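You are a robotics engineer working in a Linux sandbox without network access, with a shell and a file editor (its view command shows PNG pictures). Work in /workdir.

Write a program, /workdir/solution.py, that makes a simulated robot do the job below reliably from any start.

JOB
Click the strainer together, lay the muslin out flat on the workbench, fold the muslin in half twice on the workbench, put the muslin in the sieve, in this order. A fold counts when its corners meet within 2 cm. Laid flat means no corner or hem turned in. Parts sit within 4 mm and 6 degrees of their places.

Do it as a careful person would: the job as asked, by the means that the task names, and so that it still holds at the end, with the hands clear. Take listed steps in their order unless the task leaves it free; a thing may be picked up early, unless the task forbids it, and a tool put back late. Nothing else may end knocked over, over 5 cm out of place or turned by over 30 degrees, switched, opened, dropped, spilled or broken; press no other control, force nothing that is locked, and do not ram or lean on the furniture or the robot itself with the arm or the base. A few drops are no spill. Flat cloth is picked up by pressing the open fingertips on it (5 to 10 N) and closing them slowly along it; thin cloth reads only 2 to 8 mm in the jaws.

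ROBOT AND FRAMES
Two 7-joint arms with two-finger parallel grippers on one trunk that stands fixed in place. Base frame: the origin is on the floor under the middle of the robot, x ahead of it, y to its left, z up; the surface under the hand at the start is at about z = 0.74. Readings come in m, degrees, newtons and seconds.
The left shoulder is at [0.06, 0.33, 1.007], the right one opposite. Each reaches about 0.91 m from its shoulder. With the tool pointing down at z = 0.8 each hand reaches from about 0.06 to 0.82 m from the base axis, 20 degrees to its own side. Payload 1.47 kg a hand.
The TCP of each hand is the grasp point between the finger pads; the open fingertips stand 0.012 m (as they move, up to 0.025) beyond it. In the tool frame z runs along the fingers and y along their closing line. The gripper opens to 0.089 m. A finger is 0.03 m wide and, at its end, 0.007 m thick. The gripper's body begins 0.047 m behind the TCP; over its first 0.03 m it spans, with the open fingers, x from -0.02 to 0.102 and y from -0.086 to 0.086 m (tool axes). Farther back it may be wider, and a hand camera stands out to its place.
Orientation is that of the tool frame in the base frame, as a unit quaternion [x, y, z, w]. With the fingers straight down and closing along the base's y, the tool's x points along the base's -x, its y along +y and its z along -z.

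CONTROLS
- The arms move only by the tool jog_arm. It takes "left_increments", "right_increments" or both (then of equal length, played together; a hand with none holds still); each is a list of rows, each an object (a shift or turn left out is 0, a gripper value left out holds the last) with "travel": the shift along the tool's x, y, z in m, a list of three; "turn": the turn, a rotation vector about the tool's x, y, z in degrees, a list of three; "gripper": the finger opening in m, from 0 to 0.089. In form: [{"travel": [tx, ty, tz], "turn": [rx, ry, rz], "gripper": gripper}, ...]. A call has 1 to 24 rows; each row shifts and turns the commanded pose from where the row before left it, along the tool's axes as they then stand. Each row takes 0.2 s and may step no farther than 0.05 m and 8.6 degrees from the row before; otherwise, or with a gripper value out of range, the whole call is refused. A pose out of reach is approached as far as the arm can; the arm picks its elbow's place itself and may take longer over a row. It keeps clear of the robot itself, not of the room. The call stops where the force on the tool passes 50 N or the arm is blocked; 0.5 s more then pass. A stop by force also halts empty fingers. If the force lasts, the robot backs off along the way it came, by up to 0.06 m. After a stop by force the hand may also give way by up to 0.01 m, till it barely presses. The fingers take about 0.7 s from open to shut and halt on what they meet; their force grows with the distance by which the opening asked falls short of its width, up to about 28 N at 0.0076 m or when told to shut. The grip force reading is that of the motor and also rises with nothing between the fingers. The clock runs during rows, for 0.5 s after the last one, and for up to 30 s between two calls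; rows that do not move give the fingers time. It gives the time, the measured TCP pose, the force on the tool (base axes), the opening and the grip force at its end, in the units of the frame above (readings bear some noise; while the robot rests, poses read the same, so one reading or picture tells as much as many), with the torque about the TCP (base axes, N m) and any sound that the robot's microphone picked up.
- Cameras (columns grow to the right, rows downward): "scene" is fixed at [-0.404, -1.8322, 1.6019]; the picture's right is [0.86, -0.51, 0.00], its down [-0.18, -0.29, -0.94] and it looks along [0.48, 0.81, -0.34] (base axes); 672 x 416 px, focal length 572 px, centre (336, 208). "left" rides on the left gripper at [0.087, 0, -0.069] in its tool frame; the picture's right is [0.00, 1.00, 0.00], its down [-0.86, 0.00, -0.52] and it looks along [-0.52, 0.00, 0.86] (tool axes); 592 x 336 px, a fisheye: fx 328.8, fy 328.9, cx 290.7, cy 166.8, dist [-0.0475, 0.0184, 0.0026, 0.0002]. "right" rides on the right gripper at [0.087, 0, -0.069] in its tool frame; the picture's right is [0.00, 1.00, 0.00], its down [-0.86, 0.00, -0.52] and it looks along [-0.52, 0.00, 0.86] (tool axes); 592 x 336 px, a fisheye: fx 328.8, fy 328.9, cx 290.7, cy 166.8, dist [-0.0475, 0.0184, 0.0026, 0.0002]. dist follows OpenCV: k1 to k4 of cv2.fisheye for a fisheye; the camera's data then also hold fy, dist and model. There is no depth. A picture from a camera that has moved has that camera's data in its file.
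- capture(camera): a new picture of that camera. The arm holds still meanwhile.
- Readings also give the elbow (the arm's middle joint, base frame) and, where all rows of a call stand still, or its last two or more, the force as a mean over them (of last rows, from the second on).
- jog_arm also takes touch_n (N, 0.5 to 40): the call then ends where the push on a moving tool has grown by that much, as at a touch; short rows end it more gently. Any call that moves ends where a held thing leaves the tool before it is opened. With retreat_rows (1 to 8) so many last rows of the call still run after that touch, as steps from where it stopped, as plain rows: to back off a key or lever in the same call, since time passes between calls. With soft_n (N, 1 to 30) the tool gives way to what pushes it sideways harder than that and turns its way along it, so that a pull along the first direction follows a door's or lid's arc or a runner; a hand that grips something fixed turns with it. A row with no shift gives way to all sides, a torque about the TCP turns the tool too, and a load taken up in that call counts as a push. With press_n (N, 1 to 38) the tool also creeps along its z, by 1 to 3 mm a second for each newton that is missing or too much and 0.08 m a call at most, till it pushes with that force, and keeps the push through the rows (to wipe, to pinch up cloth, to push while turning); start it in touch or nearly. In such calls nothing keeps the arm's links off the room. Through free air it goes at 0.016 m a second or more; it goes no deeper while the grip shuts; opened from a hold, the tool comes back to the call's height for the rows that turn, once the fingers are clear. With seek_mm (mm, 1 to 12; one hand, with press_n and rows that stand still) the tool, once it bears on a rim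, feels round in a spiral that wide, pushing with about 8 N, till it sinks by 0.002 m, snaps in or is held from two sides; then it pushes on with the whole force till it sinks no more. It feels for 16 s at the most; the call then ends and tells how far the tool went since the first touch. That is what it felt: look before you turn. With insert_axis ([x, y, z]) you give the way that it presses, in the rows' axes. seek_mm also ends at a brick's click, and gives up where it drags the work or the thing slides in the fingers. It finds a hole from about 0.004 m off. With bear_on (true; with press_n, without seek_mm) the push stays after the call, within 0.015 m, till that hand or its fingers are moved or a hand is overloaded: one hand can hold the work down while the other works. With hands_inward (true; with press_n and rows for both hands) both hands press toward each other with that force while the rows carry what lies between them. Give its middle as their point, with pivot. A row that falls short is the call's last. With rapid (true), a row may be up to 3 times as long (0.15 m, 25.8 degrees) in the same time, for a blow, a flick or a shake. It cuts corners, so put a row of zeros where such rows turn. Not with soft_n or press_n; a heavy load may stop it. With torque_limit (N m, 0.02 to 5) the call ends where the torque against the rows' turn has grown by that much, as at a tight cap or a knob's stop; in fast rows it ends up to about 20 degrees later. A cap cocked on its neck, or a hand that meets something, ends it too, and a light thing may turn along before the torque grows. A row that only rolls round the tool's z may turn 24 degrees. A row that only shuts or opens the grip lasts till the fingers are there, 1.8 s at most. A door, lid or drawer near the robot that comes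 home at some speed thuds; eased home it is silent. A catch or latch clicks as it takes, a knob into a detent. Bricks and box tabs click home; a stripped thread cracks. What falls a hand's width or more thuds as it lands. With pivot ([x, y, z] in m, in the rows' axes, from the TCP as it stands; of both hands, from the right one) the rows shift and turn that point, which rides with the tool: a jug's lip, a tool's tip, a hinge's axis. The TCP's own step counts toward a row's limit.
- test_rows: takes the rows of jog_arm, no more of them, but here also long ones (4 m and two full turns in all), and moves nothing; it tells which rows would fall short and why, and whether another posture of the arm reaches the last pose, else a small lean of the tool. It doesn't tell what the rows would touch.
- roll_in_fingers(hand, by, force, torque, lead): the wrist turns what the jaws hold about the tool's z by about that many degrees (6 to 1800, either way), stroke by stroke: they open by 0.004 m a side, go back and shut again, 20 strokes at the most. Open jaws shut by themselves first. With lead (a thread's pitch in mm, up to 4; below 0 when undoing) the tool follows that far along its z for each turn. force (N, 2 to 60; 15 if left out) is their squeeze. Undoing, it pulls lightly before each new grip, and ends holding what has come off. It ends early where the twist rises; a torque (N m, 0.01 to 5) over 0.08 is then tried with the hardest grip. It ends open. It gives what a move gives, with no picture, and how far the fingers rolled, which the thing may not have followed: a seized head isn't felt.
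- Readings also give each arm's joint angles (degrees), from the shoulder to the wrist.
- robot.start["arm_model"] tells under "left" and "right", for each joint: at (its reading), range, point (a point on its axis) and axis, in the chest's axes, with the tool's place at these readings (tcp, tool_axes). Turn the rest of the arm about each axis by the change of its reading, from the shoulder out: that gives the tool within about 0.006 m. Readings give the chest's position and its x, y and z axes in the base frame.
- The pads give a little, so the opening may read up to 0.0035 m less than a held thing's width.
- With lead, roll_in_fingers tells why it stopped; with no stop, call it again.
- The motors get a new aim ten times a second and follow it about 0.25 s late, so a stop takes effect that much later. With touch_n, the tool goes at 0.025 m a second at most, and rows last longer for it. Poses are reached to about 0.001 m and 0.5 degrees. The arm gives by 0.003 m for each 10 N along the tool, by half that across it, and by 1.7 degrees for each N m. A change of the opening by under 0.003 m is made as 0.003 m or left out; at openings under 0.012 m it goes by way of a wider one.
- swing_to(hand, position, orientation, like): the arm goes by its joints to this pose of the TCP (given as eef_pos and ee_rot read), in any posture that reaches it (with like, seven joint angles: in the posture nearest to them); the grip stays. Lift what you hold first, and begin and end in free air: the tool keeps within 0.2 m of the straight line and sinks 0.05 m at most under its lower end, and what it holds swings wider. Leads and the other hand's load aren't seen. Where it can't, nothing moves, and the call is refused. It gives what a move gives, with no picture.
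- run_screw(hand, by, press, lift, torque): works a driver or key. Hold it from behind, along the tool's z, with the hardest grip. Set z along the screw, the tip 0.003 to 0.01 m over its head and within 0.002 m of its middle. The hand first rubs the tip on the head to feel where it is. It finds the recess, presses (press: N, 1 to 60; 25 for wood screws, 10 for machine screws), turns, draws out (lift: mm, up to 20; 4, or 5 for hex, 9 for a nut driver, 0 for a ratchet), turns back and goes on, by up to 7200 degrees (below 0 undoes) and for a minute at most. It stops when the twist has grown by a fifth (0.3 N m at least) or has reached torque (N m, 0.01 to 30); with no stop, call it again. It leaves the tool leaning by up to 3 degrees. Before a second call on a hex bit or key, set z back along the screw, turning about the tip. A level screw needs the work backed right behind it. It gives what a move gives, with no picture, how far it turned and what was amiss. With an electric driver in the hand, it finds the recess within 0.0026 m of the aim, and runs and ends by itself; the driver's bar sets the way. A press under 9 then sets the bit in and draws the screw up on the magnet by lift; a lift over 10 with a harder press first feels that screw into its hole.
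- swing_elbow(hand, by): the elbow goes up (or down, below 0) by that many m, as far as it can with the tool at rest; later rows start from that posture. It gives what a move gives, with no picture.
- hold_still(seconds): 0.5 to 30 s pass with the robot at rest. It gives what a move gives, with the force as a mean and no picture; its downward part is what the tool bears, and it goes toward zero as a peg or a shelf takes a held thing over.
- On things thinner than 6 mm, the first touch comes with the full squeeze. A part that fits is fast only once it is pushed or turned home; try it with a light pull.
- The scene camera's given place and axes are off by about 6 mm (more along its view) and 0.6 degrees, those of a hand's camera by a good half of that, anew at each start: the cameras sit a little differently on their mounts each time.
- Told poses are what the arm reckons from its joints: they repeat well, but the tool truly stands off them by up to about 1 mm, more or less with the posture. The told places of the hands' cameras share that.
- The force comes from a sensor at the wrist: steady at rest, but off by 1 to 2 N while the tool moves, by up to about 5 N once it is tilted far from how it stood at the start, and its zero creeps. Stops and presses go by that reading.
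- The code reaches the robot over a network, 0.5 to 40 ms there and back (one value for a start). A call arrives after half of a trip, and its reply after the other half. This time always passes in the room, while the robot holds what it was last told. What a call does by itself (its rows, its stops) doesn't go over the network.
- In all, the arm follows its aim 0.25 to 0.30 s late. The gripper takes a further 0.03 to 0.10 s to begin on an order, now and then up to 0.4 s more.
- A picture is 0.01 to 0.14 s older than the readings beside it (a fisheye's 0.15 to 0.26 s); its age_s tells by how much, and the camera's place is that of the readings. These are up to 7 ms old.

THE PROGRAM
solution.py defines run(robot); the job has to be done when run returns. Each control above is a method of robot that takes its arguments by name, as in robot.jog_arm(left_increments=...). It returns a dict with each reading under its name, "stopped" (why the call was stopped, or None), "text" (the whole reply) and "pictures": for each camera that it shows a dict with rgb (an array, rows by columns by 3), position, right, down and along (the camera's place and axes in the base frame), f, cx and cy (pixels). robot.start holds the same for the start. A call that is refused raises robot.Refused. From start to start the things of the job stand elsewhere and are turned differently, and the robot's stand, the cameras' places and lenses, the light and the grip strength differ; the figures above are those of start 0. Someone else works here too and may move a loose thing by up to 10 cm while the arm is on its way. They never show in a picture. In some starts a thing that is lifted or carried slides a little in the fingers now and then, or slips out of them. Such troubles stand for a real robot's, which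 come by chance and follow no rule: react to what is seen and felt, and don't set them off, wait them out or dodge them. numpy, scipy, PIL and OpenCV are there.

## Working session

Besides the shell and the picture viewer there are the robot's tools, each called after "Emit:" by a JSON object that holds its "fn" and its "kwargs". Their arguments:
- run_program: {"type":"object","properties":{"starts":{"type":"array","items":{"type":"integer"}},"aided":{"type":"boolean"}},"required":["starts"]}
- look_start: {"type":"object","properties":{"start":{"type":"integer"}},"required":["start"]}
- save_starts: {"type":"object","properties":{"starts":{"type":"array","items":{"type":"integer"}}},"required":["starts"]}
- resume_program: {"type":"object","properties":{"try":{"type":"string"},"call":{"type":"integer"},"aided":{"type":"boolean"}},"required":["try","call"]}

Start 0 reads:
time: 0.0
left_eef_pos: [0.5717, 0.2499, 0.9854]
left_ee_rot: [0.0, 1.0, 0.001, 0.001]
left_contact_force: [0.0, 0.0, 0.0]
left_moment: [0.0, 0.0, 0.0]
left_opening: 0.089
left_grip_force: 0.1
left_joint angles: [122.1, -31.5, -97.9, 101.9, -32.4, 75.7, -148.2]
left_elbow: [0.1891, 0.4369, 1.2532]
right_eef_pos: [0.4316, -0.1668, 0.9996]
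right_ee_rot: [-0.001, 1.0, 0.0, 0.0]
right_contact_force: [0.0, 0.0, 0.0]
right_moment: [0.0, 0.0, 0.0]
right_opening: 0.089
right_grip_force: 0.0
right_joint angles: [82.8, -23.0, -51.7, 124.9, -19.0, 70.9, -140.2]
right_elbow: [0.09, -0.4189, 1.289]
chest position: [0.0001, -0.0001, 1.007]
chest axes: [[1.0, 0.0004, 0.0], [-0.0004, 1.0, 0.0], [0.0, 0.0, 1.0]]
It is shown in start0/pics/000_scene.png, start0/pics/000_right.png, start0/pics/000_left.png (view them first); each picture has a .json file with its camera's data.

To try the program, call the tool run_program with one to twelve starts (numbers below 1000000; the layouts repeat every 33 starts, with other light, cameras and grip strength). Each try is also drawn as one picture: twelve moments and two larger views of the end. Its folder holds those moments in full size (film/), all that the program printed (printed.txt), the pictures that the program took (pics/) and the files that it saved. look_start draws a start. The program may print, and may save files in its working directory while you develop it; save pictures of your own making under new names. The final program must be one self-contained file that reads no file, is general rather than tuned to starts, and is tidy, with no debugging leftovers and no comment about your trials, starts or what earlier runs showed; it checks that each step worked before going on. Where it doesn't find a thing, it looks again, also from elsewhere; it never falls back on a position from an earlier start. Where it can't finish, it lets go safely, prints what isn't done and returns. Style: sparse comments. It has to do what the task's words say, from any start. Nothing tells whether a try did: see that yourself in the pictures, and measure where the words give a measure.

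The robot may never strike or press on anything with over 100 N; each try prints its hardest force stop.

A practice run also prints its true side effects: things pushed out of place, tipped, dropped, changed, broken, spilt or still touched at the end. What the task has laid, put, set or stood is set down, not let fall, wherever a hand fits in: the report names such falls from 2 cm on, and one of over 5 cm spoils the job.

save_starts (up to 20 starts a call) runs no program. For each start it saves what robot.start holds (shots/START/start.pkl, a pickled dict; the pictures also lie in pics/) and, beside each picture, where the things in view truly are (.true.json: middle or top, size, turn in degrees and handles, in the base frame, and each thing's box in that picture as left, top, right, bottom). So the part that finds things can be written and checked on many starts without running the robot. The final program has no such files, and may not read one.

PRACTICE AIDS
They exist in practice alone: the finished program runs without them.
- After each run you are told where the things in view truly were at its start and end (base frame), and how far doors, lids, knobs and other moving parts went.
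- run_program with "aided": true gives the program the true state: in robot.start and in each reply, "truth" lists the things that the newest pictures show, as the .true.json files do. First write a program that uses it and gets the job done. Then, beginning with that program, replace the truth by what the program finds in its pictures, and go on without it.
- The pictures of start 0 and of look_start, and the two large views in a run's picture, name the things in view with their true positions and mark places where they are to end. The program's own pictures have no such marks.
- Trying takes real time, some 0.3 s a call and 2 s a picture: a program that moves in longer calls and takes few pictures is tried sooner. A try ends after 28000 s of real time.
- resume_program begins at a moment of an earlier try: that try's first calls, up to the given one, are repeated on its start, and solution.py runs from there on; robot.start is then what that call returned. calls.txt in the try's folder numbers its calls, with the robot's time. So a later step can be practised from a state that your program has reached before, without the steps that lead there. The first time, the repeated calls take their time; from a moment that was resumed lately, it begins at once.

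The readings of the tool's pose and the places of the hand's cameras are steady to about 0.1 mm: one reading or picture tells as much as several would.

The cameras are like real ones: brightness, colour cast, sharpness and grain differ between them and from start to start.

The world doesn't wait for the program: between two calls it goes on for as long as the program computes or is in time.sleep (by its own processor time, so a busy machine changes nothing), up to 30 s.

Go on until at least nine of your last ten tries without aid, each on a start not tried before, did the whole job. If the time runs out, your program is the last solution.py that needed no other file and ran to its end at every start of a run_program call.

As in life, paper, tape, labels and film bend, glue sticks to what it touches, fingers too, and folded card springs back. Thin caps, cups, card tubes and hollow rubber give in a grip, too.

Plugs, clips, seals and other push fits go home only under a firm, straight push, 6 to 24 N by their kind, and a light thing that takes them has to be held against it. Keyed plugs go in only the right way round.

```bash
cd /workdir && ls -laR . | head -50 && cat start0/pics/*.json; nproc; free -g; python3 -c "import cv2, numpy, scipy; print(cv2.__version__, numpy.__version__, scipy.__version__)"
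```

```text
.:
total 16
drwxr-xr-x  4 agent agent 4096 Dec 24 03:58 .
drwxr-xr-x 22 root  root  4096 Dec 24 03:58 ..
drwxr-xr-x  2 agent agent 4096 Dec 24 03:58 pics
drwxr-xr-x  3 agent agent 4096 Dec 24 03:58 start0

./pics:
total 8
drwxr-xr-x 2 agent agent 4096 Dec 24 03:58 .
drwxr-xr-x 4 agent agent 4096 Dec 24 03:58 ..

./start0:
total 12
drwxr-xr-x 3 agent agent 4096 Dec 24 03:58 .
drwxr-xr-x 4 agent agent 4096 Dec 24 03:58 ..
drwxr-xr-x 2 agent agent 4096 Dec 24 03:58 pics

./start0/pics:
total 1016
drwxr-xr-x 2 agent agent   4096 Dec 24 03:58 .
drwxr-xr-x 3 agent agent   4096 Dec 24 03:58 ..
-rw-r--r-- 1 agent agent    271 Jan  1  1970 000_left.json
-rw-r--r-- 1 agent agent 289889 Jan  1  1970 000_left.png
-rw-r--r-- 1 agent agent    268 Jan  1  1970 000_right.json
-rw-r--r-- 1 agent agent 273558 Jan  1  1970 000_right.png
-rw-r--r-- 1 agent agent    197 Jan  1  1970 000_scene.json
-rw-r--r-- 1 agent agent 453133 Jan  1  1970 000_scene.png
{"position": [0.4847, 0.2499, 1.0554], "right": [-0.0015, 1.0, 0.0007], "down": [0.8554, 0.0009, 0.5178], "along": [0.5178, 0.0014, -0.8554], "f": 328.8, "cx": 290.7, "cy": 166.8, "fy": 328.9, "dist": [-0.0475, 0.0184, 0.0026, 0.0002], "model": "fisheye", "age_s": 0.169}{"position": [0.3455, -0.1678, 1.0683], "right": [-0.0014, 1.0, 0.0], "down": [0.8565, 0.0013, 0.5162], "along": [0.5162, 0.0007, -0.8565], "f": 328.8, "cx": 290.7, "cy": 166.8, "fy": 328.9, "dist": [-0.0475, 0.0184, 0.0026, 0.0002], "model": "fisheye", "age_s": 0.24}{"position": [-0.404, -1.8322, 1.6019], "right": [0.8576, -0.5143, 0.0], "down": [-0.1768, -0.2949, -0.939], "along": [0.483, 0.8053, -0.3438], "f": 571.5, "cx": 336.0, "cy": 208.0, "age_s": 0.077}2
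               total        used        free      shared  buff/cache   available
Mem:               3           0           3           0           0           3
Swap:              0           0           0
4.12.0 2.3.5 1.16.1
```

View /workdir/start0/pics/000_scene.png

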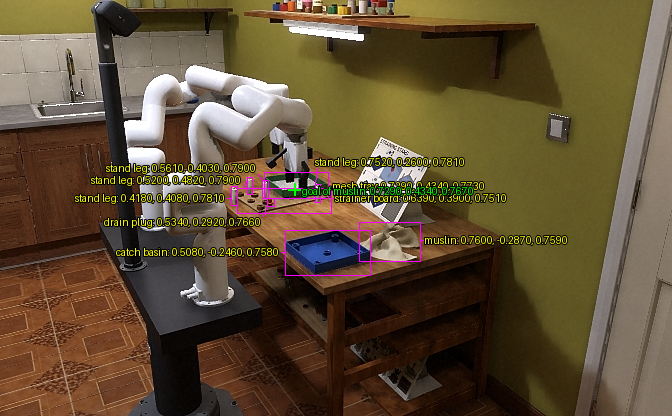

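View /workdir/start0/pics/000_right.png

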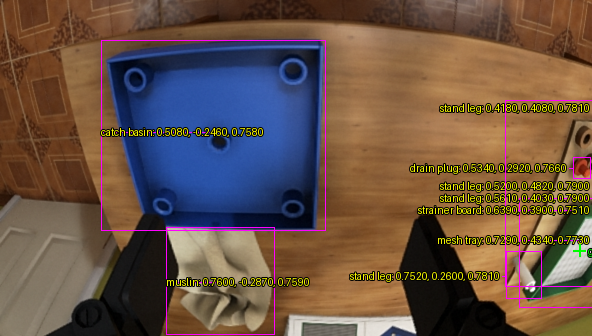

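View /workdir/start0/pics/000_left.png

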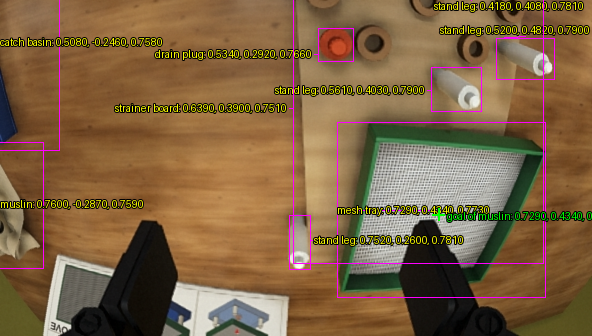

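Emit:
{"fn": "save_starts", "kwargs": {"starts": [0,1,2,3,4,5,6,7,8,9,10,11,12,13,14,15,16,17,18,19]}}

```text
shots/0: start.pkl, pics/000_scene.true.json, pics/000_right.true.json, pics/000_left.true.json
shots/1: start.pkl, pics/000_scene.true.json, pics/000_right.true.json, pics/000_left.true.json
shots/2: start.pkl, pics/000_scene.true.json, pics/000_right.true.json, pics/000_left.true.json
shots/3: start.pkl, pics/000_scene.true.json, pics/000_right.true.json, pics/000_left.true.json
shots/4: start.pkl, pics/000_scene.true.json, pics/000_right.true.json, pics/000_left.true.json
shots/5: start.pkl, pics/000_scene.true.json, pics/000_right.true.json, pics/000_left.true.json
shots/6: start.pkl, pics/000_scene.true.json, pics/000_right.true.json, pics/000_left.true.json
shots/7: start.pkl, pics/000_scene.true.json, pics/000_right.true.json, pics/000_left.true.json
shots/8: start.pkl, pics/000_scene.true.json, pics/000_right.true.json, pics/000_left.true.json
shots/9: start.pkl, pics/000_scene.true.json, pics/000_right.true.json, pics/000_left.true.json
shots/10: start.pkl, pics/000_scene.true.json, pics/000_right.true.json, pics/000_left.true.json
shots/11: start.pkl, pics/000_scene.true.json, pics/000_right.true.json, pics/000_left.true.json
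shots/12: start.pkl, pics/000_scene.true.json, pics/000_right.true.json, pics/000_left.true.json
shots/13: start.pkl, pics/000_scene.true.json, pics/000_right.true.json, pics/000_left.true.json
shots/14: start.pkl, pics/000_scene.true.json, pics/000_right.true.json, pics/000_left.true.json
shots/15: start.pkl, pics/000_scene.true.json, pics/000_right.true.json, pics/000_left.true.json
shots/16: start.pkl, pics/000_scene.true.json, pics/000_right.true.json, pics/000_left.true.json
shots/17: start.pkl, pics/000_scene.true.json, pics/000_right.true.json, pics/000_left.true.json
shots/18: start.pkl, pics/000_scene.true.json, pics/000_right.true.json, pics/000_left.true.json
shots/19: start.pkl, pics/000_scene.true.json, pics/000_right.true.json, pics/000_left.true.json
```

Emit:
{"fn": "save_starts", "kwargs": {"starts": [20,21,22,23,24,25,26,27,28,29,30,31,32]}}

```text
shots/20: start.pkl, pics/000_scene.true.json, pics/000_right.true.json, pics/000_left.true.json
shots/21: start.pkl, pics/000_scene.true.json, pics/000_right.true.json, pics/000_left.true.json
shots/22: start.pkl, pics/000_scene.true.json, pics/000_right.true.json, pics/000_left.true.json
shots/23: start.pkl, pics/000_scene.true.json, pics/000_right.true.json, pics/000_left.true.json
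shots/24: start.pkl, pics/000_scene.true.json, pics/000_right.true.json, pics/000_left.true.json
shots/25: start.pkl, pics/000_scene.true.json, pics/000_right.true.json, pics/000_left.true.json
shots/26: start.pkl, pics/000_scene.true.json, pics/000_right.true.json, pics/000_left.true.json
shots/27: start.pkl, pics/000_scene.true.json, pics/000_right.true.json, pics/000_left.true.json
shots/28: start.pkl, pics/000_scene.true.json, pics/000_right.true.json, pics/000_left.true.json
shots/29: start.pkl, pics/000_scene.true.json, pics/000_right.true.json, pics/000_left.true.json
shots/30: start.pkl, pics/000_scene.true.json, pics/000_right.true.json, pics/000_left.true.json
shots/31: start.pkl, pics/000_scene.true.json, pics/000_right.true.json, pics/000_left.true.json
shots/32: start.pkl, pics/000_scene.true.json, pics/000_right.true.json, pics/000_left.true.json
```

```bash
cd /workdir && ls -R shots/0; cat shots/0/pics/000_scene.true.json; python3 -c "
import pickle
d=pickle.load(open('shots/0/start.pkl','rb'))
for k,v in d.items():
    if k=='pictures':
        for c,p in v.items(): print(c,{a:(b if a!='rgb' else b.shape) for a,b in p.items()})
    else: print(k,':',v)
"
```

```text
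shots/0:
pics
start.pkl

shots/0/pics:
000_left.json
000_left.png
000_left.true.json
000_right.json
000_right.png
000_right.true.json
000_scene.json
000_scene.png
000_scene.true.json
{"time_s": 0.0, "things": [{"name": "catch basin", "centre": [0.508, -0.246, 0.758], "size": [0.22, 0.22, 0.036], "yaw": -90.0, "tilt": 0, "foot_top_z": [0.74, 0.776], "box": [285, 230, 370, 275]}, {"name": "mesh tray", "centre": [0.729, 0.434, 0.773], "size": [0.224, 0.224, 0.048], "yaw": -93.0, "tilt": 0, "foot_top_z": [0.749, 0.797], "box": [264, 172, 328, 198]}, {"name": "drain plug", "centre": [0.534, 0.292, 0.766], "size": [0.03, 0.03, 0.034], "yaw": 14.0, "tilt": 0, "foot_top_z": [0.749, 0.783], "box": [267, 198, 274, 206]}, {"name": "stand leg", "centre": [0.418, 0.408, 0.781], "size": [0.022, 0.022, 0.082], "yaw": -50.0, "tilt": 0, "foot_top_z": [0.74, 0.822], "box": [231, 186, 237, 205]}, {"name": "stand leg", "centre": [0.52, 0.482, 0.79], "size": [0.022, 0.022, 0.082], "yaw": -145.0, "tilt": 0, "foot_top_z": [0.749, 0.831], "box": [247, 177, 252, 194]}, {"name": "stand leg", "centre": [0.561, 0.403, 0.79], "size": [0.022, 0.022, 0.082], "yaw": 36.0, "tilt": 0, "foot_top_z": [0.749, 0.831], "box": [262, 180, 268, 198]}, {"name": "stand leg", "centre": [0.752, 0.26, 0.781], "size": [0.022, 0.022, 0.082], "yaw": -88.0, "tilt": 0, "foot_top_z": [0.74, 0.822], "box": [315, 184, 320, 202]}, {"name": "muslin", "centre": [0.76, -0.287, 0.759], "corners": [[0.63, -0.221, 0.742], [0.704, -0.42, 0.744], [0.829, -0.364, 0.749], [0.845, -0.211, 0.741]], "top_z": 0.802, "own_corners": [[0.853, -0.225, 0.741], [0.817, -0.337, 0.741], [0.767, -0.439, 0.754], [0.63, -0.221, 0.742]], "lies_open": 0.35, "box": [359, 222, 420, 261]}, {"name": "workbench", "top": [0.78, 0.3, 0.74], "size": [1.48, 0.78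], "yaw": -90.0}, {"name": "sieve", "top": [0.729, 0.434, 0.767], "size": [0.208, 0.208], "yaw": -93.0}, {"name": "strainer board", "centre": [0.639, 0.39, 0.751], "size": [0.25, 0.365, 0.023], "yaw": -86.0, "tilt": 0, "foot_top_z": [0.74, 0.763], "box": [237, 188, 331, 213]}]}stopped : None
text : time: 0.0
left_eef_pos: [0.5717, 0.2499, 0.9854]
left_ee_rot: [0.0, 1.0, 0.001, 0.001]
left_contact_force: [0.0, 0.0, 0.0]
left_moment: [0.0, 0.0, 0.0]
left_opening: 0.089
left_grip_force: 0.1
left_joint angles: [122.1, -31.5, -97.9, 101.9, -32.4, 75.7, -148.2]
left_elbow: [0.1891, 0.4369, 1.2532]
right_eef_pos: [0.4316, -0.1668, 0.9996]
right_ee_rot: [-0.001, 1.0, 0.0, 0.0]
right_contact_force: [0.0, 0.0, 0.0]
right_moment: [0.0, 0.0, 0.0]
right_opening: 0.089
right_grip_force: 0.0
right_joint angles: [82.8, -23.0, -51.7, 124.9, -19.0, 70.9, -140.2]
right_elbow: [0.09, -0.4189, 1.289]
chest position: [0.0001, -0.0001, 1.007]
chest axes: [[1.0, 0.0004, 0.0], [-0.0004, 1.0, 0.0], [0.0, 0.0, 1.0]]
time : 0.0
left_eef_pos : [0.5717, 0.2499, 0.9854]
left_ee_rot : [0.0, 1.0, 0.001, 0.001]
left_contact_force : [0.0, 0.0, 0.0]
left_moment : [0.0, 0.0, 0.0]
left_opening : 0.089
left_grip_force : 0.1
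left_joint angles : [122.1, -31.5, -97.9, 101.9, -32.4, 75.7, -148.2]
left_elbow : [0.1891, 0.4369, 1.2532]
right_eef_pos : [0.4316, -0.1668, 0.9996]
right_ee_rot : [-0.001, 1.0, 0.0, 0.0]
right_contact_force : [0.0, 0.0, 0.0]
right_moment : [0.0, 0.0, 0.0]
right_opening : 0.089
right_grip_force : 0.0
right_joint angles : [82.8, -23.0, -51.7, 124.9, -19.0, 70.9, -140.2]
right_elbow : [0.09, -0.4189, 1.289]
chest position : [0.0001, -0.0001, 1.007]
chest axes : [[1.0, 0.0004, 0.0], [-0.0004, 1.0, 0.0], [0.0, 0.0, 1.0]]
scene {'position': array([-0.404 , -1.8322,  1.6019]), 'right': array([ 0.8576, -0.5143,  0.    ]), 'down': array([-0.1768, -0.2949, -0.939 ]), 'along': array([ 0.483 ,  0.8053, -0.3438]), 'f': 571.5, 'cx': 336.0, 'cy': 208.0, 'age_s': 0.077, 'rgb': (416, 672, 3)}
right {'position': array([ 0.3455, -0.1678,  1.0683]), 'right': array([-0.0014,  1.    ,  0.    ]), 'down': array([0.8565, 0.0013, 0.5162]), 'along': array([ 5.162e-01,  7.000e-04, -8.565e-01]), 'f': 328.8, 'cx': 290.7, 'cy': 166.8, 'fy': 328.9, 'dist': array([-0.0475,  0.0184,  0.0026,  0.0002]), 'model': 'fisheye', 'age_s': 0.24, 'rgb': (336, 592, 3)}
left {'position': array([0.4847, 0.2499, 1.0554]), 'right': array([-1.5e-03,  1.0e+00,  7.0e-04]), 'down': array([0.8554, 0.0009, 0.5178]), 'along': array([ 0.5178,  0.0014, -0.8554]), 'f': 328.8, 'cx': 290.7, 'cy': 166.8, 'fy': 328.9, 'dist': array([-0.0475,  0.0184,  0.0026,  0.0002]), 'model': 'fisheye', 'age_s': 0.169, 'rgb': (336, 592, 3)}
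arm_model : {'left': {'at': [122.15, -31.5, -97.94, 101.9, -32.36, 75.69, -148.24], 'range': [[-175.0, 175.0], [-116.0, 118.0], [-175.0, 175.0], [-3.0, 181.0], [-175.0, 175.0], [-95.0, 178.0], [-175.0, 175.0]], 'point': [[0.06, 0.33, 0.0], [0.06, 0.33, 0.0], [0.1415, 0.4596, 0.2498], [0.1888, 0.4372, 0.246], [0.5066, 0.2894, 0.2251], [0.5066, 0.2894, 0.2251], [0.5714, 0.2495, 0.1282]], 'axis': [[0.0, 0.0, -1.0], [0.8467, -0.5321, 0.0], [-0.278, -0.4424, -0.8527], [0.3325, 0.7885, -0.5175], [-0.8245, 0.5094, 0.2464], [0.5259, 0.8505, 0.0016], [-0.0015, -0.0009, 1.0]], 'slides': [False, False, False, False, False, False, False], 'tcp': [0.5717, 0.2497, -0.0216], 'tool_axes': [[-1.0, -0.0004, -0.0015], [-0.0004, 1.0, 0.0009], [0.0015, 0.0009, -1.0]]}, 'right': {'at': [82.83, -23.05, -51.71, 124.88, -18.96, 70.91, -140.16], 'range': [[-175.0, 175.0], [-116.0, 118.0], [-175.0, 175.0], [-3.0, 181.0], [-175.0, 175.0], [-95.0, 178.0], [-175.0, 175.0]], 'point': [[0.06, -0.33, 0.0], [0.06, -0.33, 0.0], [0.0457, -0.4438, 0.2696], [0.0903, -0.4193, 0.2823], [0.3732, -0.2157, 0.2395], [0.3732, -0.2157, 0.2395], [0.4315, -0.167, 0.1425]], 'axis': [[0.0, 0.0, 1.0], [-0.9922, 0.1249, 0.0], [-0.0489, -0.3884, 0.9202], [-0.5246, 0.794, 0.3073], [0.7252, 0.6058, -0.3272], [-0.6411, 0.7675, 0.0002], [-0.0003, 0.0, -1.0]], 'slides': [False, False, False, False, False, False, False], 'tcp': [0.4315, -0.167, -0.0073], 'tool_axes': [[-1.0, -0.0005, 0.0003], [-0.0005, 1.0, 0.0001], [-0.0003, 0.0, -1.0]]}}
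```

```bash
cd /workdir && python3 -c "
import json,pickle
for s in range(33):
    d=pickle.load(open(f'shots/{s}/start.pkl','rb'))
    T={}
    print('---',s,d['left_eef_pos'],d['right_eef_pos'],d['left_ee_rot'],d['chest position'],d['pictures']['scene']['position'])
    seen=set()
    for c in ['scene','left','right']:
        for t in json.load(open(f'shots/{s}/pics/000_{c}.true.json'))['things']:
            k=(t['name'],tuple(t.get('centre',t.get('top'))))
            if k in seen: continue
            seen.add(k)
            if t['name']=='sieve': continue
            print('  ',t['name'],k[1],t.get('size'),t.get('yaw'),t.get('tilt'),t.get('lies_open',''),t.get('top_z',''))
" | head -150
```

```text
--- 0 [0.5717, 0.2499, 0.9854] [0.4316, -0.1668, 0.9996] [0.0, 1.0, 0.001, 0.001] [0.0001, -0.0001, 1.007] [-0.404  -1.8322  1.6019]
   catch basin (0.508, -0.246, 0.758) [0.22, 0.22, 0.036] -90.0 0  
   mesh tray (0.729, 0.434, 0.773) [0.224, 0.224, 0.048] -93.0 0  
   drain plug (0.534, 0.292, 0.766) [0.03, 0.03, 0.034] 14.0 0  
   stand leg (0.418, 0.408, 0.781) [0.022, 0.022, 0.082] -50.0 0  
   stand leg (0.52, 0.482, 0.79) [0.022, 0.022, 0.082] -145.0 0  
   stand leg (0.561, 0.403, 0.79) [0.022, 0.022, 0.082] 36.0 0  
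   stand leg (0.752, 0.26, 0.781) [0.022, 0.022, 0.082] -88.0 0  
   muslin (0.76, -0.287, 0.759) None None None 0.35 0.802
   workbench (0.78, 0.3, 0.74) [1.48, 0.78] -90.0 None  
   strainer board (0.639, 0.39, 0.751) [0.25, 0.365, 0.023] -86.0 0  
--- 1 [0.4538, 0.2408, 1.0802] [0.4302, -0.1722, 0.996] [0.0, 1.0, -0.001, 0.0] [0.0001, 0.0001, 1.007] [-0.2204 -1.4881  1.4022]
   catch basin (0.469, -0.304, 0.758) [0.22, 0.22, 0.036] -96.0 0  
   mesh tray (0.634, 0.439, 0.773) [0.224, 0.224, 0.048] -116.0 0  
   drain plug (0.452, 0.494, 0.757) [0.03, 0.03, 0.034] -83.0 0  
   stand leg (0.47, 0.183, 0.751) [0.022, 0.022, 0.082] 1.0 90  
   stand leg (0.445, 0.366, 0.79) [0.022, 0.022, 0.082] 139.0 0  
   stand leg (0.527, 0.235, 0.79) [0.022, 0.022, 0.082] 96.0 0  
   stand leg (0.361, 0.265, 0.781) [0.022, 0.022, 0.082] 112.0 0  
   muslin (0.71, -0.287, 0.76) None None None 0.34 0.802
   workbench (0.73, 0.3, 0.74) [1.48, 0.78] -90.0 None  
   strainer board (0.555, 0.355, 0.751) [0.25, 0.365, 0.023] -90.0 0  
--- 2 [0.5088, 0.4083, 1.0318] [0.452, -0.1005, 0.9981] [0.001, 1.0, 0.001, 0.001] [-0.0, -0.0, 1.007] [-0.1725 -0.72    2.1006]
   catch basin (0.52, -0.145, 0.758) [0.22, 0.22, 0.036] -83.0 0  
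   mesh tray (0.713, 0.388, 0.769) [0.224, 0.224, 0.048] 89.0 3  
   drain plug (0.631, 0.539, 0.766) [0.03, 0.03, 0.034] -17.0 0  
   stand leg (0.542, 0.548, 0.79) [0.022, 0.022, 0.082] -2.0 0  
   stand leg (0.571, 0.46, 0.79) [0.022, 0.022, 0.082] 176.0 0  
   stand leg (0.398, 0.591, 0.751) [0.022, 0.022, 0.082] -90.0 90  
   stand leg (0.411, 0.384, 0.781) [0.022, 0.022, 0.082] 101.0 0  
   muslin (0.761, -0.187, 0.76) None None None 0.34 0.802
   workbench (0.78, 0.4, 0.74) [1.48, 0.78] -90.0 None  
   strainer board (0.629, 0.447, 0.751) [0.25, 0.365, 0.023] -89.0 0  
--- 3 [0.4192, 0.1966, 1.0901] [0.3778, -0.1028, 1.0759] [-0.002, 1.0, 0.0, 0.001] [-0.0001, 0.0, 1.007] [-0.3031 -0.6258  2.3295]
   catch basin (0.479, -0.273, 0.758) [0.22, 0.22, 0.036] -87.0 0  
   mesh tray (0.652, 0.402, 0.773) [0.224, 0.224, 0.048] 78.0 0  
   drain plug (0.355, 0.357, 0.757) [0.03, 0.03, 0.034] -61.0 0  
   stand leg (0.457, 0.464, 0.79) [0.022, 0.022, 0.082] 0.0 0  
   stand leg (0.359, 0.22, 0.781) [0.022, 0.022, 0.082] 165.0 0  
   stand leg (0.51, 0.236, 0.79) [0.022, 0.022, 0.082] 153.0 0  
   stand leg (0.357, 0.439, 0.751) [0.022, 0.022, 0.082] -93.0 90  
   muslin (0.71, -0.287, 0.761) None None None 0.34 0.802
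   workbench (0.73, 0.3, 0.74) [1.48, 0.78] -90.0 None  
   strainer board (0.576, 0.352, 0.751) [0.25, 0.365, 0.023] -94.0 0  
--- 4 [0.3522, 0.6033, 1.0392] [0.4386, -0.1479, 1.0661] [0.0, 1.0, 0.0, 0.0] [0.0001, 0.0001, 1.007] [-0.1691 -1.151   1.502 ]
   catch basin (0.531, -0.37, 0.758) [0.22, 0.22, 0.036] -89.0 0  
   mesh tray (0.63, 0.178, 0.769) [0.224, 0.224, 0.048] 90.0 3  
   drain plug (0.639, 0.405, 0.766) [0.03, 0.03, 0.034] -168.0 0  
   stand leg (0.408, 0.336, 0.781) [0.022, 0.022, 0.082] 8.0 0  
   stand leg (0.683, 0.32, 0.79) [0.022, 0.022, 0.082] -39.0 0  
   stand leg (0.464, 0.242, 0.79) [0.022, 0.022, 0.082] -170.0 0  
   stand leg (0.464, 0.476, 0.751) [0.022, 0.022, 0.082] -178.0 90  
   muslin (0.761, -0.337, 0.761) None None None 0.34 0.802
--- 5 [0.4323, 0.1647, 1.0432] [0.445, -0.2382, 1.0598] [-0.001, 1.0, 0.0, 0.0] [-0.0, 0.0, 1.0069] [ 0.1728 -1.1793  1.3103]
   catch basin (0.466, -0.306, 0.758) [0.22, 0.22, 0.036] -91.0 0  
   mesh tray (0.662, 0.263, 0.773) [0.224, 0.224, 0.048] 0.0 0  
   drain plug (0.455, 0.305, 0.766) [0.03, 0.03, 0.034] -113.0 0  
   stand leg (0.41, 0.242, 0.79) [0.022, 0.022, 0.082] -180.0 0  
   stand leg (0.513, 0.135, 0.751) [0.022, 0.022, 0.082] -163.0 90  
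   stand leg (0.392, 0.119, 0.751) [0.022, 0.022, 0.082] -4.0 90  
   stand leg (0.457, 0.444, 0.781) [0.022, 0.022, 0.082] 143.0 0  
   muslin (0.711, -0.338, 0.759) None None None 0.34 0.801
   workbench (0.73, 0.25, 0.74) [1.48, 0.78] -90.0 None  
   strainer board (0.579, 0.303, 0.751) [0.25, 0.365, 0.023] -90.0 0  
--- 6 [0.3661, 0.2828, 1.0899] [0.3883, -0.0539, 1.0846] [0.0, 1.0, 0.0, 0.001] [-0.0, 0.0, 1.0069] [-0.1196 -1.4582  1.2716]
   catch basin (0.468, -0.26, 0.758) [0.22, 0.22, 0.036] -90.0 0  
   mesh tray (0.627, 0.537, 0.773) [0.224, 0.224, 0.048] 139.0 0  
   drain plug (0.397, 0.38, 0.766) [0.03, 0.03, 0.034] 41.0 0  
   stand leg (0.567, 0.266, 0.781) [0.022, 0.022, 0.082] -58.0 0  
   stand leg (0.496, 0.25, 0.751) [0.022, 0.022, 0.082] 0.0 90  
   stand leg (0.421, 0.587, 0.751) [0.022, 0.022, 0.082] -176.0 90  
   stand leg (0.4, 0.485, 0.79) [0.022, 0.022, 0.082] 153.0 0  
   muslin (0.71, -0.238, 0.759) None None None 0.35 0.801
   workbench (0.73, 0.35, 0.74) [1.48, 0.78] -90.0 None  
   strainer board (0.578, 0.42, 0.751) [0.25, 0.365, 0.023] -89.0 0  
--- 7 [0.4228, 0.1899, 1.0472] [0.4476, -0.118, 0.9802] [-0.002, 1.0, 0.0, 0.001] [-0.0, 0.0, 1.007] [-0.0171 -1.1297  1.3294]
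   catch basin (0.373, -0.278, 0.758) [0.22, 0.22, 0.036] -96.0 0  
   mesh tray (0.542, 0.324, 0.773) [0.224, 0.224, 0.048] -176.0 0  
   drain plug (0.372, 0.362, 0.766) [0.03, 0.03, 0.034] 169.0 0  
   stand leg (0.347, 0.491, 0.79) [0.022, 0.022, 0.082] -60.0 0  
   stand leg (0.313, 0.399, 0.79) [0.022, 0.022, 0.082] -170.0 0  
   stand leg (0.281, 0.35, 0.79) [0.022, 0.022, 0.082] -53.0 0  
   stand leg (0.336, 0.25, 0.79) [0.022, 0.022, 0.082] 113.0 0  
   muslin (0.611, -0.288, 0.76) None None None 0.33 0.802
   workbench (0.63, 0.3, 0.74) [1.48, 0.78] -90.0 None  
   strainer board (0.451, 0.353, 0.751) [0.25, 0.365, 0.023] -99.0 0  
   strainer leaflet (0.808, 0.068, 0.873) [0.42, 0.193, 0.265] -90.0 0  
--- 8 [0.5702, 0.329, 1.0091] [0.4456, -0.126, 1.0107] [-0.001, 1.0, 0.0, 0.001] [-0.0, 0.0001, 1.0069] [-0.0874 -0.8557  2.0502]
   catch basin (0.418, -0.318, 0.758) [0.22, 0.22, 0.036] -91.0 0  
   mesh tray (0.597, 0.481, 0.769) [0.224, 0.224, 0.048] 101.0 3  
   drain plug (0.315, 0.401, 0.757) [0.03, 0.03, 0.034] 113.0 0  
   stand leg (0.413, 0.404, 0.79) [0.022, 0.022, 0.082] 127.0 0  
   stand leg (0.426, 0.482, 0.79) [0.022, 0.022, 0.082] -163.0 0  
   stand leg (0.373, 0.299, 0.79) [0.022, 0.022, 0.082] -151.0 0  
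   stand leg (0.434, 0.355, 0.79) [0.022, 0.022, 0.082] -74.0 0  
   muslin (0.661, -0.287, 0.759) None None None 0.34 0.802
   workbench (0.68, 0.3, 0.74) [1.48, 0.78] -90.0 None  
   strainer board (0.529, 0.379, 0.751) [0.25, 0.365, 0.023] -87.0 0  
   strainer leaflet (0.878, 0.145, 0.873) [0.42, 0.193, 0.265] -81.0 0  
--- 9 [0.4032, 0.2273, 1.0524] [0.4244, -0.1843, 1.0295] [0.0, 1.0, 0.0, 0.0] [0.0001, 0.0, 1.007] [-0.0871 -0.6529  2.3129]
   catch basin (0.369, -0.296, 0.758) [0.22, 0.22, 0.036] -91.0 0  
   mesh tray (0.507, 0.458, 0.769) [0.224, 0.224, 0.048] -100.0 3  
   drain plug (0.298, 0.296, 0.766) [0.03, 0.03, 0.034] -138.0 0  
   stand leg (0.399, 0.246, 0.79) [0.022, 0.022, 0.082] 129.0 0  
   stand leg (0.388, 0.289, 0.79) [0.022, 0.022, 0.082] 115.0 0  
   stand leg (0.324, 0.494, 0.781) [0.022, 0.022, 0.082] -28.0 0  
   stand leg (0.471, 0.292, 0.79) [0.022, 0.022, 0.082] -114.0 0  
   muslin (0.611, -0.287, 0.76) None None None 0.34 0.802
   workbench (0.63, 0.3, 0.74) [1.48, 0.78] -90.0 None  
   strainer board (0.455, 0.355, 0.751) [0.25, 0.365, 0.023] -90.0 0  
--- 10 [0.3819, 0.2617, 1.0897] [0.5127, -0.2045, 0.9805] [0.0, 1.0, 0.001, 0.002] [0.0001, -0.0002, 1.007] [-0.1204 -0.7038  2.2621]
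   catch basin (0.373, -0.298, 0.758) [0.22, 0.22, 0.036] -94.0 0  
   mesh tray (0.533, 0.383, 0.773) [0.224, 0.224, 0.048] 159.0 0  
   drain plug (0.341, 0.471, 0.766) [0.03, 0.03, 0.034] 77.0 0  
   stand leg (0.266, 0.467, 0.79) [0.022, 0.022, 0.082] -72.0 0  
   stand leg (0.326, 0.369, 0.79) [0.022, 0.022, 0.082] 84.0 0  
   stand leg (0.355, 0.246, 0.79) [0.022, 0.022, 0.082] 35.0 0  
   stand leg (0.353, 0.32, 0.79) [0.022, 0.022, 0.082] 92.0 0  
   muslin (0.611, -0.288, 0.76) None None None 0.34 0.802
   workbench (0.63, 0.3, 0.74) [1.48, 0.78] -90.0 None  
   strainer board (0.445, 0.347, 0.751) [0.25, 0.365, 0.023] -92.0 0  
--- 11 [0.3994, 0.2345, 1.0736] [0.459, -0.0606, 0.9967] [-0.001, 1.0, 0.0, 0.0] [-0.0, 0.0001, 1.0073] [ 0.2128 -0.7453  2.0727]
   catch basin (0.412, -0.186, 0.758) [0.22, 0.22, 0.036] -89.0 0  
   mesh tray (0.575, 0.268, 0.769) [0.224, 0.224, 0.048] -128.0 3  
   drain plug (0.314, 0.524, 0.757) [0.03, 0.03, 0.034] 176.0 0  
   stand leg (0.53, 0.513, 0.79) [0.022, 0.022, 0.082] -172.0 0  
   stand leg (0.526, 0.457, 0.79) [0.022, 0.022, 0.082] 34.0 0  
   stand leg (0.371, 0.354, 0.79) [0.022, 0.022, 0.082] 149.0 0  
   stand leg (0.379, 0.3, 0.79) [0.022, 0.022, 0.082] -90.0 0  
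   muslin (0.66, -0.238, 0.759) None None None 0.35 0.802
   workbench (0.68, 0.35, 0.74) [1.48, 0.78] -90.0 None  
   strainer board (0.505, 0.405, 0.751) [0.25, 0.365, 0.023] -90.0 0  
--- 12 [0.4452, 0.2896, 0.9916] [0.3698, -0.1285, 1.0801] [0.001, 1.0, 0.001, 0.001] [0.0001, 0.0, 1.007] [-0.2549 -0.7656  2.0945]
   catch basin (0.419, -0.261, 0.758) [0.22, 0.22, 0.036] -84.0 0  
   mesh tray (0.564, 0.269, 0.769) [0.224, 0.224, 0.048] -99.0 3  
   drain plug (0.293, 0.352, 0.753) [0.03, 0.03, 0.034] 94.0 113  
   stand leg (0.425, 0.453, 0.79) [0.022, 0.022, 0.082] 41.0 0  
   stand leg (0.473, 0.457, 0.79) [0.022, 0.022, 0.082] -19.0 0  
   stand leg (0.373, 0.542, 0.781) [0.022, 0.022, 0.082] 126.0 0  
   stand leg (0.375, 0.43, 0.79) [0.022, 0.022, 0.082] -6.0 0  
   muslin (0.661, -0.238, 0.759) None None None 0.35 0.802
   workbench (0.68, 0.35, 0.74) [1.48, 0.78] -90.0 None  
   strainer board (0.505, 0.405, 0.751) [0.25, 0.365, 0.023] -90.0 0  
--- 13 [0.4067, 0.2209, 1.0753] [0.4244, -0.1844, 1.0811] [0.0, 1.0, 0.0, 0.0] [0.0002, 0.0001, 1.0071] [-1.412   2.2153  1.9448]
   catch basin (0.426, -0.24, 0.758) [0.22, 0.22, 0.036] -86.0 0  
   mesh tray (0.599, 0.33, 0.773) [0.224, 0.224, 0.048] 100.0 0  
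   drain plug (0.408, 0.446, 0.766) [0.03, 0.03, 0.034] -178.0 0  
   stand leg (0.304, 0.232, 0.781) [0.022, 0.022, 0.082] -139.0 0  
   stand leg (0.326, 0.191, 0.751) [0.022, 0.022, 0.082] 169.0 90  
   stand leg (0.378, 0.392, 0.79) [0.022, 0.022, 0.082] -119.0 0  Traceback (most recent call last):
  File "<string>", line 14, in <module>
    print('  ',t['name'],k[1],t.get('size'),t.get('yaw'),t.get('tilt'),t.get('lies_open',''),t.get('top_z',''))
    ~~~~~^^^^^^^^^^^^^^^^^^^^^^^^^^^^^^^^^^^^^^^^^^^^^^^^^^^^^^^^^^^^^^^^^^^^^^^^^^^^^^^^^^^^^^^^^^^^^^^^^^^^^^
BrokenPipeError: [Errno 32] Broken pipe
```

```bash
cd /workdir && mkdir -p tmp && cat > mont.py <<'E'
import sys,cv2,numpy as np
def mont(files,cols,out,scale=1.0):
    ims=[cv2.imread(f) if isinstance(f,str) else f for f in files]
    h=max(i.shape[0] for i in ims); w=max(i.shape[1] for i in ims)
    rows=(len(ims)+cols-1)//cols
    M=np.zeros((rows*h,cols*w,3),np.uint8)
    for k,i in enumerate(ims):
        M[k//cols*h:k//cols*h+i.shape[0],k%cols*w:k%cols*w+i.shape[1]]=i
    if scale!=1: M=cv2.resize(M,None,fx=scale,fy=scale,interpolation=cv2.INTER_AREA if scale<1 else cv2.INTER_CUBIC)
    cv2.imwrite(out,M)
if __name__=='__main__':
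    mont(sys.argv[4:],int(sys.argv[2]),sys.argv[1],float(sys.argv[3]))
E
python3 mont.py tmp/m.jpg 3 0.9 $(for s in 1 2 3 4; do echo shots/$s/pics/000_scene.png shots/$s/pics/000_right.png shots/$s/pics/000_left.png; done)
```

```text
(no output)
```

View /workdir/tmp/m.jpg

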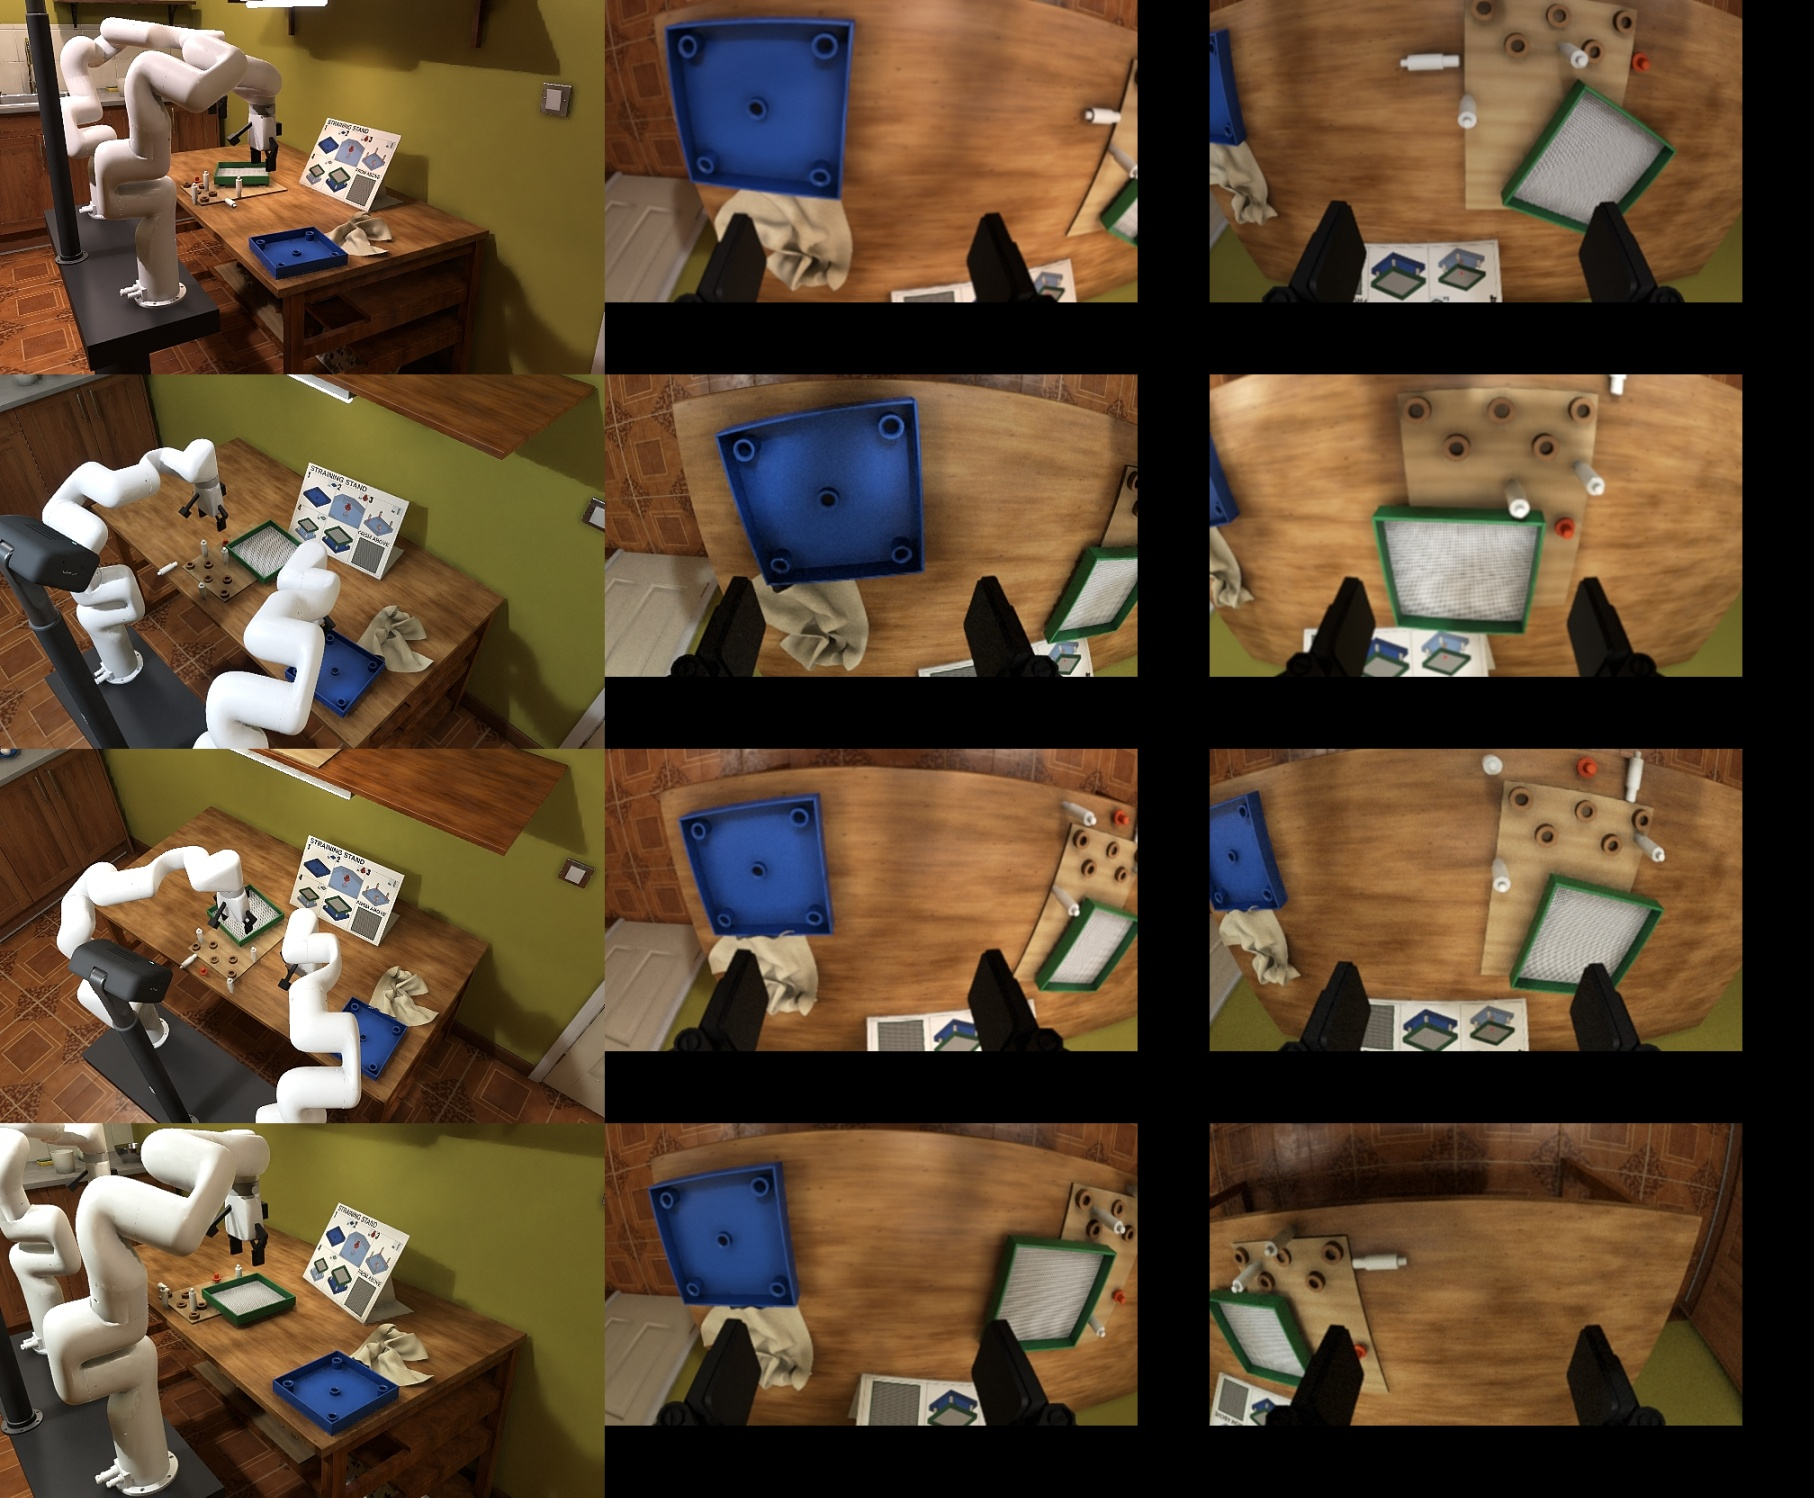

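```bash
cd /workdir && cat > truth.py <<'E'
import json,pickle
def things(s):
    seen=set(); out=[]
    for c in ['scene','left','right']:
        for t in json.load(open(f'/workdir/shots/{s}/pics/000_{c}.true.json'))['things']:
            k=(t['name'],tuple(t.get('centre',t.get('top'))))
            if k in seen: continue
            seen.add(k); out.append(t)
    return out
def start(s): return pickle.load(open(f'/workdir/shots/{s}/start.pkl','rb'))
E
python3 -c "
from truth import *
for s in range(33):
    T=things(s)
    def f(n):
        return ' '.join('(%.2f,%.2f%s)'%(*t.get('centre',t.get('top'))[:2], (' T%d'%t['tilt'] if t.get('tilt') else '')) for t in T if t['name']==n)
    print(s,'W',f('workbench'),'B',f('catch basin'),'T',f('mesh tray'),'P',f('drain plug'),'L',f('stand leg'),'Bd',f('strainer board'),'Lf',f('strainer leaflet'), [t['name'] for t in T if t['name'] not in('workbench','catch basin','mesh tray','drain plug','stand leg','strainer board','strainer leaflet','muslin','sieve')])
"
```

```text
0 W (0.78,0.30) B (0.51,-0.25) T (0.73,0.43) P (0.53,0.29) L (0.42,0.41) (0.52,0.48) (0.56,0.40) (0.75,0.26) Bd (0.64,0.39) Lf  []
1 W (0.73,0.30) B (0.47,-0.30) T (0.63,0.44) P (0.45,0.49) L (0.47,0.18 T90) (0.45,0.37) (0.53,0.23) (0.36,0.27) Bd (0.56,0.35) Lf  []
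2 W (0.78,0.40) B (0.52,-0.14) T (0.71,0.39 T3) P (0.63,0.54) L (0.54,0.55) (0.57,0.46) (0.40,0.59 T90) (0.41,0.38) Bd (0.63,0.45) Lf  []
3 W (0.73,0.30) B (0.48,-0.27) T (0.65,0.40) P (0.35,0.36) L (0.46,0.46) (0.36,0.22) (0.51,0.24) (0.36,0.44 T90) Bd (0.58,0.35) Lf  []
4 W  B (0.53,-0.37) T (0.63,0.18 T3) P (0.64,0.41) L (0.41,0.34) (0.68,0.32) (0.46,0.24) (0.46,0.48 T90) Bd  Lf  []
5 W (0.73,0.25) B (0.47,-0.31) T (0.66,0.26) P (0.46,0.30) L (0.41,0.24) (0.51,0.14 T90) (0.39,0.12 T90) (0.46,0.44) Bd (0.58,0.30) Lf  []
6 W (0.73,0.35) B (0.47,-0.26) T (0.63,0.54) P (0.40,0.38) L (0.57,0.27) (0.50,0.25 T90) (0.42,0.59 T90) (0.40,0.48) Bd (0.58,0.42) Lf  []
7 W (0.63,0.30) B (0.37,-0.28) T (0.54,0.32) P (0.37,0.36) L (0.35,0.49) (0.31,0.40) (0.28,0.35) (0.34,0.25) Bd (0.45,0.35) Lf (0.81,0.07) []
8 W (0.68,0.30) B (0.42,-0.32) T (0.60,0.48 T3) P (0.32,0.40) L (0.41,0.40) (0.43,0.48) (0.37,0.30) (0.43,0.35) Bd (0.53,0.38) Lf (0.88,0.14) []
9 W (0.63,0.30) B (0.37,-0.30) T (0.51,0.46 T3) P (0.30,0.30) L (0.40,0.25) (0.39,0.29) (0.32,0.49) (0.47,0.29) Bd (0.46,0.35) Lf  []
10 W (0.63,0.30) B (0.37,-0.30) T (0.53,0.38) P (0.34,0.47) L (0.27,0.47) (0.33,0.37) (0.35,0.25) (0.35,0.32) Bd (0.45,0.35) Lf  []
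11 W (0.68,0.35) B (0.41,-0.19) T (0.57,0.27 T3) P (0.31,0.52) L (0.53,0.51) (0.53,0.46) (0.37,0.35) (0.38,0.30) Bd (0.51,0.41) Lf  []
12 W (0.68,0.35) B (0.42,-0.26) T (0.56,0.27 T3) P (0.29,0.35 T113) L (0.42,0.45) (0.47,0.46) (0.37,0.54) (0.38,0.43) Bd (0.51,0.41) Lf  []
13 W (0.68,0.30) B (0.43,-0.24) T (0.60,0.33) P (0.41,0.45) L (0.30,0.23) (0.33,0.19 T90) (0.38,0.39) (0.32,0.28) Bd (0.54,0.35) Lf  []
14 W (0.68,0.35) B (0.42,-0.21) T (0.61,0.40 T3) P (0.41,0.29) L (0.41,0.52 T90) (0.36,0.47 T90) (0.38,0.34) (0.31,0.32) Bd (0.54,0.31) Lf (0.87,0.10) []
15 W (0.68,0.20) B (0.42,-0.30) T (0.60,0.31) P (0.42,0.39) L (0.34,0.31) (0.35,0.12) (0.41,0.25) (0.41,0.33) Bd (0.51,0.26) Lf  []
16 W (0.68,0.40) B (0.41,-0.14) T (0.60,0.52) P (0.32,0.59) L (0.40,0.57) (0.34,0.52) (0.57,0.34) (0.43,0.35) Bd (0.52,0.47) Lf  []
17 W (0.73,0.30) B (0.47,-0.29) T (0.69,0.44 T2) P (0.46,0.38) L (0.46,0.22) (0.36,0.25) (0.39,0.46) (0.49,0.46 T90) Bd (0.57,0.38) Lf  []
18 W (0.78,0.25) B (0.52,-0.32) T (0.68,0.33) P (0.46,0.35) L (0.40,0.29 T90) (0.53,0.35) (0.52,0.29) (0.59,0.07) Bd (0.62,0.33) Lf  []
19 W (0.73,0.25) B (0.48,-0.32) T (0.65,0.27) P (0.36,0.42) L (0.44,0.42) (0.45,0.33) (0.44,0.17) (0.40,0.26) Bd (0.56,0.32) Lf  []
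20 W (0.78,0.25) B (0.53,-0.32) T (0.69,0.41 T3) P (0.54,0.16 T113) L (0.52,0.43) (0.62,0.23) (0.41,0.28 T90) (0.41,0.33) Bd  Lf  []
21 W (0.78,0.25) B (0.52,-0.33) T (0.69,0.22 T3) P (0.61,0.43) L (0.41,0.17) (0.67,0.40) (0.50,0.20) (0.53,0.44) Bd  Lf  []
22 W (0.68,0.25) B (0.42,-0.29) T (0.63,0.40) P (0.32,0.44) L (0.59,0.25) (0.51,0.23) (0.42,0.21) (0.31,0.29 T90) Bd (0.53,0.34) Lf  []
23 W (0.78,0.30) B (0.53,-0.26) T (0.69,0.28 T3) P (0.43,0.42) L (0.50,0.38) (0.42,0.32) (0.51,0.48) (0.52,0.44) Bd (0.59,0.35) Lf  []
24 W (0.68,0.35) B (0.42,-0.21) T (0.59,0.47 T3) P (0.42,0.27) L (0.35,0.32) (0.41,0.48) (0.31,0.45) (0.32,0.28) Bd (0.52,0.38) Lf  []
25 W (0.68,0.30) B (0.41,-0.27) T (0.58,0.43) P (0.43,0.25) L (0.33,0.22) (0.35,0.32) (0.39,0.34) (0.49,0.21 T90) Bd (0.49,0.38) Lf  []
26 W (0.73,0.35) B (0.48,-0.18) T (0.66,0.48) P (0.36,0.38) L (0.36,0.54) (0.41,0.46) (0.50,0.32) (0.49,0.41) Bd (0.59,0.44) Lf  []
27 W (0.68,0.30) B (0.42,-0.27) T (0.60,0.40) P (0.41,0.40) L (0.39,0.49) (0.31,0.25) (0.45,0.42) (0.47,0.28) Bd (0.54,0.39) Lf  []
28 W (0.68,0.30) B (0.42,-0.28) T (0.60,0.30) P (0.31,0.34) L (0.30,0.38 T90) (0.43,0.45) (0.39,0.30) (0.45,0.26) Bd (0.53,0.35) Lf  []
29 W (0.63,0.30) B (0.38,-0.24) T (0.54,0.46 T3) P (0.28,0.36 T52) L (0.60,0.32) (0.27,0.27 T90) (0.36,0.30) (0.35,0.37) Bd (0.48,0.38) Lf (0.83,0.13) []
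30 W (0.78,0.25) B (0.51,-0.34) T (0.68,0.39) P (0.50,0.43) L (0.45,0.28) (0.47,0.38) (0.51,0.32) (0.44,0.17) Bd (0.61,0.34) Lf  []
31 W (0.68,0.30) B (0.42,-0.24) T (0.64,0.43 T2) P (0.48,0.46) L (0.47,0.28) (0.31,0.23) (0.51,0.27) (0.35,0.33) Bd (0.52,0.37) Lf (0.89,0.13) []
32 W (0.63,0.40) B (0.37,-0.16) T (0.55,0.39 T3) P (0.30,0.49) L (0.35,0.44) (0.27,0.59) (0.35,0.32) (0.32,0.40) Bd  Lf  []
```

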